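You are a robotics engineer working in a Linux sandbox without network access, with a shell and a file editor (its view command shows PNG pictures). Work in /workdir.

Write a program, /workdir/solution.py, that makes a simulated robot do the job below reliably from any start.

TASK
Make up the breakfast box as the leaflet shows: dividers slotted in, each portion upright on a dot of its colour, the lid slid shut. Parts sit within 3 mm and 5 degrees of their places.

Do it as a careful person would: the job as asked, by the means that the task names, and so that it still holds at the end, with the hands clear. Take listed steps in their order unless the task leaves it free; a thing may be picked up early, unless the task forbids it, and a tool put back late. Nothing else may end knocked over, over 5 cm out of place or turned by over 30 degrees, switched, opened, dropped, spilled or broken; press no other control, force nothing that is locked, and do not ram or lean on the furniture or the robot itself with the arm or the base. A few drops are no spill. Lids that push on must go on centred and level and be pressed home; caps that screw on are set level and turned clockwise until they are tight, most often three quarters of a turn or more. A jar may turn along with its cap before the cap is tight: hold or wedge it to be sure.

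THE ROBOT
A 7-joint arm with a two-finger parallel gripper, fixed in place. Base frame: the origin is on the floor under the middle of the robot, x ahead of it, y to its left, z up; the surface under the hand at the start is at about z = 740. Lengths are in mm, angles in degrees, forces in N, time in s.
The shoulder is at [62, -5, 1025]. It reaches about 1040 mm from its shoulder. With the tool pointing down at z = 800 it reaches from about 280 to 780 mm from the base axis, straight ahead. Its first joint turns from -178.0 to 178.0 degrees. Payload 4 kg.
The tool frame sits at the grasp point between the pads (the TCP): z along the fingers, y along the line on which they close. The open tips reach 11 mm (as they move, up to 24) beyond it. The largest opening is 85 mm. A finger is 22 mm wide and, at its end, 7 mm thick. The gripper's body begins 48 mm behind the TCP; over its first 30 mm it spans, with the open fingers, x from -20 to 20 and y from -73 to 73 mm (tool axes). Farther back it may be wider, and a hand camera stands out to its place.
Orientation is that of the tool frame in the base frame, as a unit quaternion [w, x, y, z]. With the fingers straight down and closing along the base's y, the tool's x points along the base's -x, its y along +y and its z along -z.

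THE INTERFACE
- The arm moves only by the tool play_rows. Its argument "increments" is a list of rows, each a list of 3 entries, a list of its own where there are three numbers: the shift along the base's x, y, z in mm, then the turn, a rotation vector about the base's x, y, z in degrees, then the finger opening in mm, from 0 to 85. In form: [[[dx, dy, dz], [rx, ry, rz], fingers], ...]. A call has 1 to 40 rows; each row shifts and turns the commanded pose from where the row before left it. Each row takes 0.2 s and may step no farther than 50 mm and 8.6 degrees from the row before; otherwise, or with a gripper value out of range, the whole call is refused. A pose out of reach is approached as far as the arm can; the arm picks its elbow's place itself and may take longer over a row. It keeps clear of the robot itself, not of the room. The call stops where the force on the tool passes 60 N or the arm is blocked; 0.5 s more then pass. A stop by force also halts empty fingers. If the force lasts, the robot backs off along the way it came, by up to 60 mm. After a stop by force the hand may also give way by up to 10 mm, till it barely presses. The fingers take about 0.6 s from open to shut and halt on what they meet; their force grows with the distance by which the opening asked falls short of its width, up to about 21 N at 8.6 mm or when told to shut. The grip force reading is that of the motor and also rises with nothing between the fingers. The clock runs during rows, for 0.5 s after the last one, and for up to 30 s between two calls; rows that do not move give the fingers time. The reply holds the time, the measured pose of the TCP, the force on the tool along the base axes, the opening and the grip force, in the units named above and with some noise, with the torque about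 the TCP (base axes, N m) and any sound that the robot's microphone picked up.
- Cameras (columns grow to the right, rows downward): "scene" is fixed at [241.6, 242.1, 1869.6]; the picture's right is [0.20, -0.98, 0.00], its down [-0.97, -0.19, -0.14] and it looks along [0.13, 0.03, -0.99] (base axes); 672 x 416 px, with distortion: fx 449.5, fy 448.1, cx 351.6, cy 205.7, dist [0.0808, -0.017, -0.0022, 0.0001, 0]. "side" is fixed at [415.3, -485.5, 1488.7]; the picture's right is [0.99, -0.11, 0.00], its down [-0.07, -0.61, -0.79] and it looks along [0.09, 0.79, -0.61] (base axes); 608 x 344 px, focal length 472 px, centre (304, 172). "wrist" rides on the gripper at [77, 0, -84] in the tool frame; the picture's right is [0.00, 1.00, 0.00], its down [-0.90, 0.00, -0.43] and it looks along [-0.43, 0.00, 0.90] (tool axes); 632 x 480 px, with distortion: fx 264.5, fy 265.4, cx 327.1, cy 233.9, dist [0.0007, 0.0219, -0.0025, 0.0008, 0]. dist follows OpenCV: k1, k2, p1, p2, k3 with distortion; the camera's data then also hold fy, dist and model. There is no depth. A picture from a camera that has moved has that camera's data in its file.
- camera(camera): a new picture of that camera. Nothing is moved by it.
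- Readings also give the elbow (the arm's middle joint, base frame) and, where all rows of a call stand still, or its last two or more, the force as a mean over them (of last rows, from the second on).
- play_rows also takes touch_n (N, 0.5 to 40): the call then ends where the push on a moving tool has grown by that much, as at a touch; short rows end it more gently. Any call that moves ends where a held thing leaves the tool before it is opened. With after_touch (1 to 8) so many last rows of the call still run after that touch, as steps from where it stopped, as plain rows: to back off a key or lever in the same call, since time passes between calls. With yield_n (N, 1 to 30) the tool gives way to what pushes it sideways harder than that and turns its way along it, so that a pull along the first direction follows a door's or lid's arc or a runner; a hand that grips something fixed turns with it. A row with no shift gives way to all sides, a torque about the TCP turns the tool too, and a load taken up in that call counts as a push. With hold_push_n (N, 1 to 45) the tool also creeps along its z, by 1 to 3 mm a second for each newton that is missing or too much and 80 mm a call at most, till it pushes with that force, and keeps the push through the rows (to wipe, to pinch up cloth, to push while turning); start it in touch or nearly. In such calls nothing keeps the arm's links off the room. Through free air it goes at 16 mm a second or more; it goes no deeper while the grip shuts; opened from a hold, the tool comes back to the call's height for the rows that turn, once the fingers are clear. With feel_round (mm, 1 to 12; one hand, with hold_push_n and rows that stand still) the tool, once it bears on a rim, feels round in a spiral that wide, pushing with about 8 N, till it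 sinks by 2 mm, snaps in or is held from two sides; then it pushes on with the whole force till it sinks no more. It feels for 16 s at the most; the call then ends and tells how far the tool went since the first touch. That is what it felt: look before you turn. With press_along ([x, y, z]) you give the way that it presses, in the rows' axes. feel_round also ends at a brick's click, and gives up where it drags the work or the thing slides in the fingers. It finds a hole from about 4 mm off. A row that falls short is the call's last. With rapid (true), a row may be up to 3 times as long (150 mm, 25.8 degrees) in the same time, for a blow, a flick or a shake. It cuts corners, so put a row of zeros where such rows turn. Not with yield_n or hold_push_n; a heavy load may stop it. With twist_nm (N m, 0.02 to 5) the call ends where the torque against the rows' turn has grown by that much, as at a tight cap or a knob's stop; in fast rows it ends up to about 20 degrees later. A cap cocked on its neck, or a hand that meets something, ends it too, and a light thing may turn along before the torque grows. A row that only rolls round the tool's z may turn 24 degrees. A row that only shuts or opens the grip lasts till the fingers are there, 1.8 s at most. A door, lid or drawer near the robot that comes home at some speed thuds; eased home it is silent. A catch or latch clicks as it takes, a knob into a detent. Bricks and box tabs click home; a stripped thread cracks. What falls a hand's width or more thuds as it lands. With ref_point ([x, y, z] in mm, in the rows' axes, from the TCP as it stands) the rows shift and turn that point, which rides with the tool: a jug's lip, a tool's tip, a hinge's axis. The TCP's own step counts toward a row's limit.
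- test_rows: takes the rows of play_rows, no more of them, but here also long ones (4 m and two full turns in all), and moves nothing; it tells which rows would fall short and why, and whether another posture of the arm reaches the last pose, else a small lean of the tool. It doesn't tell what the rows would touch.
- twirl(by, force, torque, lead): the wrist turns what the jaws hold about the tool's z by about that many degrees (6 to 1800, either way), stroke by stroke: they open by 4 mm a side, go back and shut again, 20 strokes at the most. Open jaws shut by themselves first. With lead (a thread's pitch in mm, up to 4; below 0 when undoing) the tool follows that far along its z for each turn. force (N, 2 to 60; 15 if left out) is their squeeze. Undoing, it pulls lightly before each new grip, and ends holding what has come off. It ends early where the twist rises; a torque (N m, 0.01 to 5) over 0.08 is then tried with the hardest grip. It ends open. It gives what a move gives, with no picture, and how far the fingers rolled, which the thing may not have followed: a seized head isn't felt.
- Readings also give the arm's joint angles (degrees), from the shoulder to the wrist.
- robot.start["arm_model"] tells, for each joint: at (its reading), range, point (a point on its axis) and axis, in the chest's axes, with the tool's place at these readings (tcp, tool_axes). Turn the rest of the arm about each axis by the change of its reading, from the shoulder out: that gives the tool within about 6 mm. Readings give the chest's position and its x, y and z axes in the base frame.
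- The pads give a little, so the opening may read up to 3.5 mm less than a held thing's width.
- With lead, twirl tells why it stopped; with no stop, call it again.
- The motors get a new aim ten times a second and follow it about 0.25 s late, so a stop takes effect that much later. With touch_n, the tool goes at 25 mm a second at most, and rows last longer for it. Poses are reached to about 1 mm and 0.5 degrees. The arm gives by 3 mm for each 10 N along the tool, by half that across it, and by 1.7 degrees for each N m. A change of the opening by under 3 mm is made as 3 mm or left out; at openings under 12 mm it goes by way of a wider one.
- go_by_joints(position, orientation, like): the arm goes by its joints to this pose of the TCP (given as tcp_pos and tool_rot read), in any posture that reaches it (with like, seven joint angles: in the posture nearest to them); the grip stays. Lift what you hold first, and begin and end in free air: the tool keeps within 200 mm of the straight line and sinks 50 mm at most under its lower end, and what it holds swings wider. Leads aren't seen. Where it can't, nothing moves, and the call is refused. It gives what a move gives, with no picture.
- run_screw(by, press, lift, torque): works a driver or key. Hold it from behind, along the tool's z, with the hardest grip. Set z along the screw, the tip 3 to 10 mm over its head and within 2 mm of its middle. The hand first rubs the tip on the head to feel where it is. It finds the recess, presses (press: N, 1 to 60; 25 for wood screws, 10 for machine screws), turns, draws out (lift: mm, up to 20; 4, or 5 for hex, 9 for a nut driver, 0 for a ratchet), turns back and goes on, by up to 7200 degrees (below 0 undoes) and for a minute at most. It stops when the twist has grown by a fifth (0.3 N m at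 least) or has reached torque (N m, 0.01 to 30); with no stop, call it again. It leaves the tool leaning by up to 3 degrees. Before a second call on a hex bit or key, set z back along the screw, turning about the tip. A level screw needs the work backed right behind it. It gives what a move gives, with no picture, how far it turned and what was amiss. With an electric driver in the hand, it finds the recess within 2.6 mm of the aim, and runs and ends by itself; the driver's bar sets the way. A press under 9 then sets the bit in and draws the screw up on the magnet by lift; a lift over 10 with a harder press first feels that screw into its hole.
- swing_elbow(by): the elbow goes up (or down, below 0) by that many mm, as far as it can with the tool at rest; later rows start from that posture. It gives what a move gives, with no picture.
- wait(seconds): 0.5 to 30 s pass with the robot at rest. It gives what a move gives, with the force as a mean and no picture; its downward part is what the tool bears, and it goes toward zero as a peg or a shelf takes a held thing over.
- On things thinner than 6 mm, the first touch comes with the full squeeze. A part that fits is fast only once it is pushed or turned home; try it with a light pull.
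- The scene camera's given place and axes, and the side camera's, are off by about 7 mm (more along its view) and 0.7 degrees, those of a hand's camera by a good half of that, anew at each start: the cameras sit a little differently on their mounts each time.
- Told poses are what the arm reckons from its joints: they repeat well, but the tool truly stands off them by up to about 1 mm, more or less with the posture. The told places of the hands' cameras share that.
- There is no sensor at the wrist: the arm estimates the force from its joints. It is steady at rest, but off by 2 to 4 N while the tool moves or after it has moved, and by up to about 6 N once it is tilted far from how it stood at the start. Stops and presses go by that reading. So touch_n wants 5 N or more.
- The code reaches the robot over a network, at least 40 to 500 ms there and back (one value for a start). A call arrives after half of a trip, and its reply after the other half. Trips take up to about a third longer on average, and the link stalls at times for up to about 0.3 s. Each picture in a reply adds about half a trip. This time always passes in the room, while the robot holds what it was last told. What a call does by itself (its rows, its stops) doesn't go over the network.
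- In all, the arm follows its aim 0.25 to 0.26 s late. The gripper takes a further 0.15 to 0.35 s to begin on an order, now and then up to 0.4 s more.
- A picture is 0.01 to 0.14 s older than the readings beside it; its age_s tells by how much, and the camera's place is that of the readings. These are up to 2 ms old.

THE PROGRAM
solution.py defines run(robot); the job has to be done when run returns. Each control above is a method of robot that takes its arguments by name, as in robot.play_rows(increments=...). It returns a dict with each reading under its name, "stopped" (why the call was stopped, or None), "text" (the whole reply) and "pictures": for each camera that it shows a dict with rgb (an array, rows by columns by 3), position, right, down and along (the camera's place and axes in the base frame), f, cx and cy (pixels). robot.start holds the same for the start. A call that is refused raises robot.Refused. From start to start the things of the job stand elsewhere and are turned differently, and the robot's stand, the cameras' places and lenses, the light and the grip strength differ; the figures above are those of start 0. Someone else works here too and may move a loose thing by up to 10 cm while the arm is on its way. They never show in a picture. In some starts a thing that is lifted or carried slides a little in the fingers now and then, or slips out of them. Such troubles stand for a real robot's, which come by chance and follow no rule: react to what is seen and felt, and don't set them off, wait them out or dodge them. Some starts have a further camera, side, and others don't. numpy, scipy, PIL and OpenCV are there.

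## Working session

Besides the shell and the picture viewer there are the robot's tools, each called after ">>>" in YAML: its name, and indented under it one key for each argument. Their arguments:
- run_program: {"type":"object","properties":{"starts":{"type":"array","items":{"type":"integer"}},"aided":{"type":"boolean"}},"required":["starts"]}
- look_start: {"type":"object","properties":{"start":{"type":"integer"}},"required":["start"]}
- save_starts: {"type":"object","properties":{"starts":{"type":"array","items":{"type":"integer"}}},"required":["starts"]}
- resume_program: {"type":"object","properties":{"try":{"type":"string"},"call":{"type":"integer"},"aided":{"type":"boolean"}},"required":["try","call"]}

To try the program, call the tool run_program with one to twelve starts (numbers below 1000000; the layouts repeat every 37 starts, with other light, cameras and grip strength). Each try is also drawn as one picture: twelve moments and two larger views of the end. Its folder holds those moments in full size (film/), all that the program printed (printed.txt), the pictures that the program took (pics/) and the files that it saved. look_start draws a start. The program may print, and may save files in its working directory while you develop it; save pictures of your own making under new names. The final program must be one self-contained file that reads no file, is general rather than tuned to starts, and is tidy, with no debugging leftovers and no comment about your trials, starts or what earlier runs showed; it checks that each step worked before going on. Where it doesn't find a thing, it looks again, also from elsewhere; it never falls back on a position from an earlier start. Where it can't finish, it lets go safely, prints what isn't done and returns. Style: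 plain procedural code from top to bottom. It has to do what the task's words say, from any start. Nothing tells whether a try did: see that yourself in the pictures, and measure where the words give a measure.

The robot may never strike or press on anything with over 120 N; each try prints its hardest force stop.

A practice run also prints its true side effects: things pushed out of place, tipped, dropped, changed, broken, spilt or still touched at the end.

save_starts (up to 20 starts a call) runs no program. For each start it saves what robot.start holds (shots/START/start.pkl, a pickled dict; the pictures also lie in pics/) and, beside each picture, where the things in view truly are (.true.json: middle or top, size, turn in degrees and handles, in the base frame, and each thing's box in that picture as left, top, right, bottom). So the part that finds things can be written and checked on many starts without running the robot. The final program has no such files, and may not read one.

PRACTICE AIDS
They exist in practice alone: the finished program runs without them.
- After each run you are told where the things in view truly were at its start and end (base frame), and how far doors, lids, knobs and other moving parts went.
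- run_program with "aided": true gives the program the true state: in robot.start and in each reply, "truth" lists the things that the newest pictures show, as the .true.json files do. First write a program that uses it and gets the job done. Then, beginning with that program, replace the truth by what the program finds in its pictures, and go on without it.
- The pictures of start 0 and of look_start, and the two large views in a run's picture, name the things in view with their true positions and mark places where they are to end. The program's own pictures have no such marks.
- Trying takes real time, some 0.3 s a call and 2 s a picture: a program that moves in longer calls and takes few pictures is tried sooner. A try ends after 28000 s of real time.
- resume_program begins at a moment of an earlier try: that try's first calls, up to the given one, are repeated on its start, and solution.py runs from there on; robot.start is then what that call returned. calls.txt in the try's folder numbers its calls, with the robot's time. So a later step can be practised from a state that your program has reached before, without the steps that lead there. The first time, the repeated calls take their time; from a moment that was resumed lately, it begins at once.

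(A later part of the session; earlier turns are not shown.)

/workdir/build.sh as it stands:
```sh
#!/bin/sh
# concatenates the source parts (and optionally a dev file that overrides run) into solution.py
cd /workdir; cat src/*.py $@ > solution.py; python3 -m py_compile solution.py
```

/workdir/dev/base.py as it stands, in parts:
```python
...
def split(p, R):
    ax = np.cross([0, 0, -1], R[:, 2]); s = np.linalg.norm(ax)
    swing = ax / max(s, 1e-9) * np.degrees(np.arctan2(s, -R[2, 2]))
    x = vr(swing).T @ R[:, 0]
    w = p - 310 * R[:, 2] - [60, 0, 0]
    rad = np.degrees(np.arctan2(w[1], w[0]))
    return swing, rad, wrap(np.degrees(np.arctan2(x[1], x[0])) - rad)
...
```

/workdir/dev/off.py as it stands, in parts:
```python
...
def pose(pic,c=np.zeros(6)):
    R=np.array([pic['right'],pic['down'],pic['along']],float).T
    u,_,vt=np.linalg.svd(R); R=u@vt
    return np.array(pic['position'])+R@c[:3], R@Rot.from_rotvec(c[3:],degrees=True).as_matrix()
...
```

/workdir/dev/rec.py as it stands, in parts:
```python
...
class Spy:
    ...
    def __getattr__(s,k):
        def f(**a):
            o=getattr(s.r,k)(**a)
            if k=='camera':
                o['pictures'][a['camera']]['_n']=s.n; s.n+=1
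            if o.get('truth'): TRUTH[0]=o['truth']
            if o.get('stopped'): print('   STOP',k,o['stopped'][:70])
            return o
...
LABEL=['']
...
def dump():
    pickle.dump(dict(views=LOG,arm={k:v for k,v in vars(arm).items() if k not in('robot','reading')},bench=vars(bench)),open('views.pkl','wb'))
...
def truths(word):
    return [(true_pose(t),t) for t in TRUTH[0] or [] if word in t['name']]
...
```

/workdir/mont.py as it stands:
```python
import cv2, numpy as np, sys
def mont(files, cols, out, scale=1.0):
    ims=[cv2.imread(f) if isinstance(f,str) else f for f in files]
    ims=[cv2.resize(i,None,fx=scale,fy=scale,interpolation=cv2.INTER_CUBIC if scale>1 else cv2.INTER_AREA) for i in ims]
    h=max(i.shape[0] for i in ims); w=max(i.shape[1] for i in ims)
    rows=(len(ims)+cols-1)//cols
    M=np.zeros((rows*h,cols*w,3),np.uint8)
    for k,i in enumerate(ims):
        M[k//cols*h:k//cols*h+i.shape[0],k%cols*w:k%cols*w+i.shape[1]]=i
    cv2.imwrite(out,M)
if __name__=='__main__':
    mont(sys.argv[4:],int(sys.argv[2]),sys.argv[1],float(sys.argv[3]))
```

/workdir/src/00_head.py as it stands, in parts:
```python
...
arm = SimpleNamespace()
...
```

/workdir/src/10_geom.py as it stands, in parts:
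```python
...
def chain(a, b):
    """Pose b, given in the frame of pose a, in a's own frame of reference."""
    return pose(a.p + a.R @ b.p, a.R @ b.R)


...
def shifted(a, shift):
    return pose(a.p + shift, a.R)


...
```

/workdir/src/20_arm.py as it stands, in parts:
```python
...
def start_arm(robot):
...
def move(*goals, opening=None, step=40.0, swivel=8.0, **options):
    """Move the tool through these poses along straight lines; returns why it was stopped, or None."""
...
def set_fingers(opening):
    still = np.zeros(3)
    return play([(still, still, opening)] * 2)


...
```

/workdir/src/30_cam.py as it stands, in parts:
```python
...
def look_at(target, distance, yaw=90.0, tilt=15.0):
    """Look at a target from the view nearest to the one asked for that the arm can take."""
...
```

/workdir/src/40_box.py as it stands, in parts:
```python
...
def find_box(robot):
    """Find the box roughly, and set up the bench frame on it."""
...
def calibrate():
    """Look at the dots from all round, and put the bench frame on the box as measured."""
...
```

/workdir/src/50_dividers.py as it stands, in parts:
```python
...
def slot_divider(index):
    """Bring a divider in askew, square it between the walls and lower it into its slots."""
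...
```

>>> run_program:
  starts: [6,2,20]
  aided: true

```text
start 6: the program ran to its end; ended at 154 s after 92 calls; force stops 0; side effects: none; picture: runs/021_start6/film.png
truly, at the start (base frame, mm): long divider middle [441.0, 455.0, 770.0], turned -45.0 degrees; short divider middle [210.0, 723.0, 770.0], turned 45.0 degrees; short divider middle [240.0, 694.0, 770.0], turned 45.0 degrees; short divider middle [270.0, 664.0, 770.0], turned 45.0 degrees; short divider middle [299.0, 634.0, 770.0], turned 45.0 degrees; strawberry jam jar middle [645.0, 216.0, 772.0], turned -45.0 degrees; marmalade jar middle [689.0, 73.0, 772.0], turned 11.0 degrees; plum jam jar middle [786.0, 106.0, 759.0], turned -131.0 degrees; nut spread jar middle [564.0, 184.0, 772.0], turned -169.0 degrees; biscuit roll middle [706.0, 183.0, 772.0], turned -37.0 degrees; green tea tin middle [875.0, 198.0, 762.0], turned -42.0 degrees; ground coffee tin middle [762.0, 237.0, 771.0], turned -16.0 degrees; creamer tub middle [635.0, 120.0, 769.0], turned -122.0 degrees; creamer tub middle [682.0, 328.0, 769.0], turned -54.0 degrees; sugar drum middle [597.0, 254.0, 769.0], turned -24.0 degrees; sliding lid middle [375.0, 389.0, 760.0], turned -45.0 degrees
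truly, at the end (base frame, mm): long divider middle [441.0, 455.0, 770.0], turned -45.0 degrees; short divider middle [210.0, 723.0, 770.0], turned 45.0 degrees; short divider middle [240.0, 694.0, 770.0], turned 45.0 degrees; short divider middle [270.0, 664.0, 770.0], turned 45.0 degrees; short divider middle [299.0, 634.0, 770.0], turned 45.0 degrees; strawberry jam jar middle [645.0, 216.0, 772.0], turned -45.0 degrees; marmalade jar middle [689.0, 73.0, 772.0], turned 11.0 degrees; plum jam jar middle [786.0, 106.0, 759.0], turned -131.0 degrees; nut spread jar middle [564.0, 184.0, 772.0], turned -169.0 degrees; biscuit roll middle [706.0, 183.0, 772.0], turned -37.0 degrees; green tea tin middle [875.0, 198.0, 762.0], turned -42.0 degrees; ground coffee tin middle [762.0, 237.0, 771.0], turned -16.0 degrees; creamer tub middle [635.0, 120.0, 769.0], turned -122.0 degrees; creamer tub middle [682.0, 328.0, 769.0], turned -54.0 degrees; sugar drum middle [597.0, 254.0, 769.0], turned -24.0 degrees; sliding lid middle [513.0, 522.0, 818.0], turned -45.0 degrees
cal elbow 23.01 [-39.9   0.1   5.8]
cal elbow 18.68 [45.6 16.6  4.7]
L lid 1.41 0.88 [  -0.7 -193.    -3.6] -0.02
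L grip (0.0, 30) -7.83
L elbow 21.62 [49.4 19.9  5.7]
L hover 0.75 [-0.3 -0.1  0.2]
L held 0.8 [-0.  -0.5 -0. ] [4.8 0.5 1.4]
L held 0.84 [0.2 0.3 0. ] [-7.2  0.5 -0.1]
L box 0.0 [0. 0. 0.] 0.0
L held 0.8 [-0.2 -0.3 -0.1] [5.3 0.3 0.7]
L [-0.1 -0.4  0.2]L [ 1.2 -0.9  0.2]L [0.3 1.1 1.2]L [-0.5 -1.2  0.1]L [-0.6 -1.6  0.1]L drift 0.0
L 260 [ 1.2 -1.1 -1.3] [ 0.7 -0.2  0.6] drift 0.0
L 200 [-0.2 -0.6 -0.8] [ 0.1 -0.6  0.2] drift 0.0
L hidden
L 135 [ 0.1  1.6 -1.3] [-0.2 -0.9  0.6] drift 0.0
L box 0.5 [-0.  -0.3  0.2] -0.8
L gap 0.79 [134.8  -0.3  66.1] 134.3
L push (0.0, 5) [-0.5  0.6  0.6]
L push [ 3.  -1.1  0.3]
L gap 0.73 [ 3.5 -0.2 66.2] 4.31
true lid [ 2.5  0.1 61.8] 0 box [ 0.  -1.   0.9] -0.4

start 2: the program ran to its end; ended at 149 s after 90 calls; force stops 0; side effects: none; picture: runs/021_start2/film.png
truly, at the start (base frame, mm): long divider middle [434.0, 10.0, 770.0], turned -90.0 degrees; short divider middle [460.0, 363.0, 770.0], turned 0.0 degrees; short divider middle [460.0, 321.0, 770.0], turned 0.0 degrees; short divider middle [460.0, 279.0, 770.0], turned 0.0 degrees; short divider middle [460.0, 237.0, 770.0], turned 0.0 degrees; strawberry jam jar middle [450.0, -438.0, 772.0], turned -154.0 degrees; marmalade jar middle [581.0, -428.0, 772.0], turned 107.0 degrees; plum jam jar middle [507.0, -290.0, 772.0], turned 85.0 degrees; nut spread jar middle [426.0, -238.0, 772.0], turned 84.0 degrees; biscuit roll middle [587.0, -246.0, 772.0], turned 25.0 degrees; green tea tin middle [468.0, -361.0, 771.0], turned -161.0 degrees; ground coffee tin middle [577.0, -357.0, 771.0], turned -62.0 degrees; creamer tub middle [516.0, -438.0, 769.0], turned 122.0 degrees; creamer tub middle [347.0, -321.0, 769.0], turned 52.0 degrees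; sugar drum middle [391.0, -430.0, 769.0], turned -180.0 degrees; sliding lid middle [340.0, 10.0, 760.0], turned -90.0 degrees
truly, at the end (base frame, mm): long divider middle [434.0, 10.0, 770.0], turned -90.0 degrees; short divider middle [460.0, 363.0, 770.0], turned 0.0 degrees; short divider middle [460.0, 321.0, 770.0], turned 0.0 degrees; short divider middle [460.0, 279.0, 770.0], turned 0.0 degrees; short divider middle [460.0, 237.0, 770.0], turned 0.0 degrees; strawberry jam jar middle [450.0, -438.0, 772.0], turned -154.0 degrees; marmalade jar middle [581.0, -428.0, 772.0], turned 107.0 degrees; plum jam jar middle [507.0, -290.0, 772.0], turned 86.0 degrees; nut spread jar middle [426.0, -238.0, 772.0], turned 84.0 degrees; biscuit roll middle [587.0, -246.0, 772.0], turned 25.0 degrees; green tea tin middle [468.0, -361.0, 771.0], turned -161.0 degrees; ground coffee tin middle [577.0, -357.0, 771.0], turned -61.0 degrees; creamer tub middle [516.0, -438.0, 769.0], turned 122.0 degrees; creamer tub middle [347.0, -321.0, 769.0], turned 52.0 degrees; sugar drum middle [391.0, -430.0, 769.0], turned -180.0 degrees; sliding lid middle [532.0, 7.0, 818.0], turned -90.0 degrees
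cal elbow 47.42 [46.  22.5  3.5]
L lid 1.37 0.96 [   0.  -192.6   -3.9] 0.03
L grip (0.0, 15) -0.92
L hover 0.84 [ 0.  -0.7  0.5]
L held 0.74 [ 0.2 -0.2 -0.1] [-3.1 -0.   0.2]
L held 0.82 [-0.1 -0.1 -0.1] [ 0.7  0.8 -0.2]
L box 0.0 [0. 0. 0.] 0.0
L held 0.78 [-0.  -0.  -0.1] [-0.6 -0.7  0.7]
L [-0.1 -0.6 -2.1]L [-0.2  0.  -1.8]L [ 0.9  1.2 -1.1]L [-0.2 -0.9 -1.4]L [ 1.  -1.7 -2.6]L hidden
L drift 0.0
L hidden
L 260 [ 0.1 -0.4 -2.2] [-0.2  0.1 -0.2] drift 0.0
L hidden
L 200 [ 1.1 -2.2 -1.9] [-0.4 -0.  -0.4] drift 0.0
L hidden
L 135 [-0.7 -1.   0.1] [-0.2 -0.3 -0.3] drift 0.0
L box 0.5 [-0.  -0.2  0.2] -0.83
L gap 0.83 [134.4  -0.3  66. ] 134.69
L push (0.0, 0) [ 1.1 -0.  -0.1]
L push [ 6.7 -1.3 -0.6]
L gap 0.79 [ 3.6 -0.6 66.2] 4.22
true lid [ 2.9 -0.  61.6] 0 box [-0.2 -0.7  0.6] -0.2

start 20: the program ran to its end; ended at 73 s after 48 calls; force stops 0; side effects: none; picture: runs/021_start20/film.png
truly, at the start (base frame, mm): long divider middle [434.0, -40.0, 770.0], turned -90.0 degrees; short divider middle [460.0, 313.0, 770.0], turned 0.0 degrees; short divider middle [460.0, 271.0, 770.0], turned 0.0 degrees; short divider middle [460.0, 229.0, 770.0], turned 0.0 degrees; short divider middle [460.0, 187.0, 770.0], turned 0.0 degrees; strawberry jam jar middle [333.0, -452.0, 772.0], turned -172.0 degrees; marmalade jar middle [350.0, -542.0, 763.0], turned 59.0 degrees; plum jam jar middle [294.0, -342.0, 772.0], turned 3.0 degrees; nut spread jar middle [490.0, -290.0, 772.0], turned 15.0 degrees; biscuit roll middle [598.0, -444.0, 772.0], turned 150.0 degrees; green tea tin middle [521.0, -404.0, 771.0], turned -179.0 degrees; ground coffee tin middle [527.0, -471.0, 771.0], turned -138.0 degrees; creamer tub middle [369.0, -380.0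, 769.0], turned 23.0 degrees; creamer tub middle [554.0, -276.0, 769.0], turned 91.0 degrees; sugar drum middle [356.0, -299.0, 769.0], turned -148.0 degrees; sliding lid middle [340.0, -40.0, 760.0], turned -90.0 degrees
truly, at the end (base frame, mm): long divider middle [434.0, -40.0, 770.0], turned -90.0 degrees; short divider middle [460.0, 313.0, 770.0], turned 0.0 degrees; short divider middle [460.0, 271.0, 770.0], turned 0.0 degrees; short divider middle [460.0, 229.0, 770.0], turned 0.0 degrees; short divider middle [460.0, 187.0, 770.0], turned 0.0 degrees; strawberry jam jar middle [333.0, -452.0, 772.0], turned -172.0 degrees; marmalade jar middle [350.0, -542.0, 763.0], turned 59.0 degrees; plum jam jar middle [294.0, -342.0, 772.0], turned 3.0 degrees; nut spread jar middle [490.0, -290.0, 772.0], turned 15.0 degrees; biscuit roll middle [598.0, -444.0, 772.0], turned 150.0 degrees; green tea tin middle [521.0, -404.0, 771.0], turned -179.0 degrees; ground coffee tin middle [527.0, -471.0, 771.0], turned -138.0 degrees; creamer tub middle [369.0, -380.0, 769.0], turned 23.0 degrees; creamer tub middle [554.0, -276.0, 769.0], turned 91.0 degrees; sugar drum middle [356.0, -299.0, 769.0], turned -148.0 degrees; sliding lid middle [340.0, -39.0, 760.0], turned -90.0 degrees
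cal elbow 37.55 [50.  17.2  4.5]
L lid 1.39 0.96 [  -0.2 -193.    -3.8] 0.05
L grip (180.0, 15) 0.94
L hover 0.89 [ 0.1 -0.1  0.3]
L held 0.81 [ 0.2 -0.3 -0.8] [ 3.7  0.1 -0.4]
   STOP play_rows stopped in row 8: the held thing left the tool; the commanded pose is 
L held 0.46 [-3.2 -1.2 -0.8] [-8.4  5.  -0. ]
L box 0.91 [-0.1  0.4  0.8] -0.11
L held 0.23 [ 3.9 -0.1  0.4] [ 3.6  3.2 -2.8]
TROUBLE the lid is not seen in the hand
```

```bash
cd /workdir && ls runs/021_start20/pics/*.png runs/021_start20/film; tail -14 runs/021_start20/calls.txt; p=runs/021_start20/pics; q=runs/021_start6/pics; python3 mont.py v/a.png 3 0.9 $(ls $p/*wrist.png | tail -4| head -3) $(ls $q/*wrist.png | tail -6 | head -3)
```

```text
runs/021_start20/pics/000_scene.png
runs/021_start20/pics/000_side.png
runs/021_start20/pics/000_wrist.png
runs/021_start20/pics/004_wrist.png
runs/021_start20/pics/008_wrist.png
runs/021_start20/pics/012_wrist.png
runs/021_start20/pics/015_wrist.png
runs/021_start20/pics/020_wrist.png
runs/021_start20/pics/024_wrist.png
runs/021_start20/pics/028_wrist.png
runs/021_start20/pics/031_wrist.png
runs/021_start20/pics/035_wrist.png
runs/021_start20/pics/039_wrist.png
runs/021_start20/pics/046_wrist.png
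runs/021_start20/pics/051_wrist.png
runs/021_start20/pics/054_wrist.png
runs/021_start20/pics/059_wrist.png

runs/021_start20/film:
00_0s.png
01_7s.png
02_12s.png
03_18s.png
04_24s.png
05_31s.png
06_43s.png
07_48s.png
08_55s.png
09_63s.png
10_70s.png
11_73s.png
35 56.0 s play_rows
36 57.1 s wait
37 57.3 s camera
38 59.6 s play_rows
39 63.2 s play_rows
40 64.3 s wait
41 64.5 s camera
42 65.7 s play_rows
43 66.9 s wait
44 67.0 s camera
45 70.3 s play_rows
46 71.7 s play_rows
47 72.8 s wait
48 73.0 s camera
```

View /workdir/v/a.png

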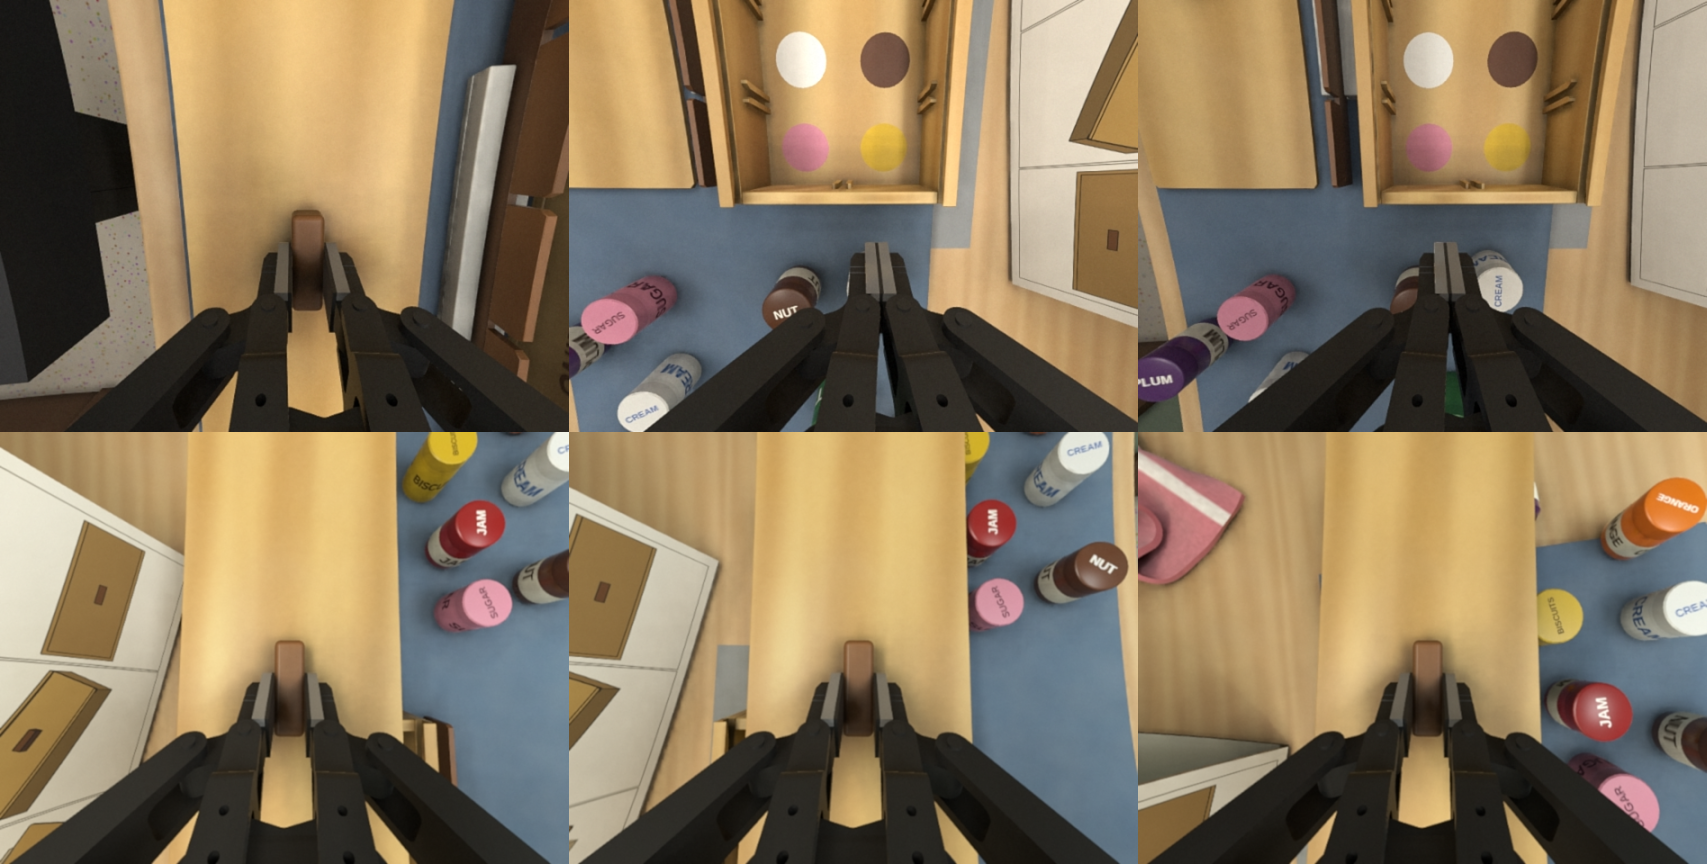

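```bash
cd /workdir && python3 - <<'E'
s=open('/workdir/dev/rec.py').read()
s=s.replace("""if o.get('stopped'): print('   STOP',k,o['stopped'][:70])""","""if o.get('stopped'): print('   STOP',LABEL[0],o['time'],k,o['stopped'][:60],np.round(chain(arm.base,pose(o['tcp_pos'],np.eye(3))).p))
            if 'sound' in o.get('text','').lower(): print('   SOUND',[l for l in o['text'].split('\\n') if 'sound' in l.lower()])""")
open('/workdir/dev/rec.py','w').write(s)
E
cat > dev/s1.py <<'E'
def run(robot):
    robot=Spy(robot)
    try:
        start_arm(robot)
        find_box(robot)
        LABEL[0]='cal'; calibrate()
        for i in range(5):
            LABEL[0]=f'd{i}'
            for k in range(2):
                try:
                    slot_divider(i); break
                except Trouble as e:
                    print('TROUBLE',e,arm.reading['text'])
                    arm.held=None; move(shifted(arm.aim,Z*40)); set_fingers(85.); look_at(arm.aim.p*[1,1,0],250.)
                    print([(p.p,t['tilt']) for p,t in truths('divider')])
    except Trouble as e: print('TROUBLE',e)
    finally:
        dump()
E
./build.sh dev/rec.py dev/s1.py
```

```text
(no output)
```

>>> run_program:
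  starts: [20]
  aided: true

```text
start 20: the program ran to its end; ended at 216 s after 136 calls; force stops 0; side effects: none; picture: runs/022_start20/film.png
truly, at the start (base frame, mm): long divider middle [434.0, -40.0, 770.0], turned -90.0 degrees; short divider middle [460.0, 313.0, 770.0], turned 0.0 degrees; short divider middle [460.0, 271.0, 770.0], turned 0.0 degrees; short divider middle [460.0, 229.0, 770.0], turned 0.0 degrees; short divider middle [460.0, 187.0, 770.0], turned 0.0 degrees; strawberry jam jar middle [333.0, -452.0, 772.0], turned -172.0 degrees; marmalade jar middle [350.0, -542.0, 763.0], turned 59.0 degrees; plum jam jar middle [294.0, -342.0, 772.0], turned 3.0 degrees; nut spread jar middle [490.0, -290.0, 772.0], turned 15.0 degrees; biscuit roll middle [598.0, -444.0, 772.0], turned 150.0 degrees; green tea tin middle [521.0, -404.0, 771.0], turned -179.0 degrees; ground coffee tin middle [527.0, -471.0, 771.0], turned -138.0 degrees; creamer tub middle [369.0, -380.0, 769.0], turned 23.0 degrees; creamer tub middle [554.0, -276.0, 769.0], turned 91.0 degrees; sugar drum middle [356.0, -299.0, 769.0], turned -148.0 degrees; sliding lid middle [340.0, -40.0, 760.0], turned -90.0 degrees
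truly, at the end (base frame, mm): long divider middle [533.0, -40.0, 772.0], turned -90.0 degrees; short divider middle [533.0, -9.0, 772.0], turned 0.0 degrees; short divider middle [534.0, -137.0, 772.0], turned 0.0 degrees; short divider middle [533.0, -72.0, 772.0], turned 0.0 degrees; short divider middle [533.0, 56.0, 772.0], turned 0.0 degrees; strawberry jam jar middle [333.0, -452.0, 772.0], turned -172.0 degrees; marmalade jar middle [350.0, -542.0, 763.0], turned 59.0 degrees; plum jam jar middle [294.0, -342.0, 772.0], turned 3.0 degrees; nut spread jar middle [490.0, -290.0, 772.0], turned 15.0 degrees; biscuit roll middle [598.0, -444.0, 772.0], turned 150.0 degrees; green tea tin middle [521.0, -404.0, 771.0], turned -179.0 degrees; ground coffee tin middle [527.0, -471.0, 771.0], turned -138.0 degrees; creamer tub middle [369.0, -380.0, 769.0], turned 23.0 degrees; creamer tub middle [554.0, -276.0, 769.0], turned 91.0 degrees; sugar drum middle [356.0, -299.0, 769.0], turned -148.0 degrees; sliding lid middle [340.0, -40.0, 760.0], turned -90.0 degrees
cal elbow 37.06 [46.1 16.6  4.2]
d2 elbow 15.98 [-49.9   0.    3.8]
d4 elbow 15.69 [-55.7  15.6   5.9]
```

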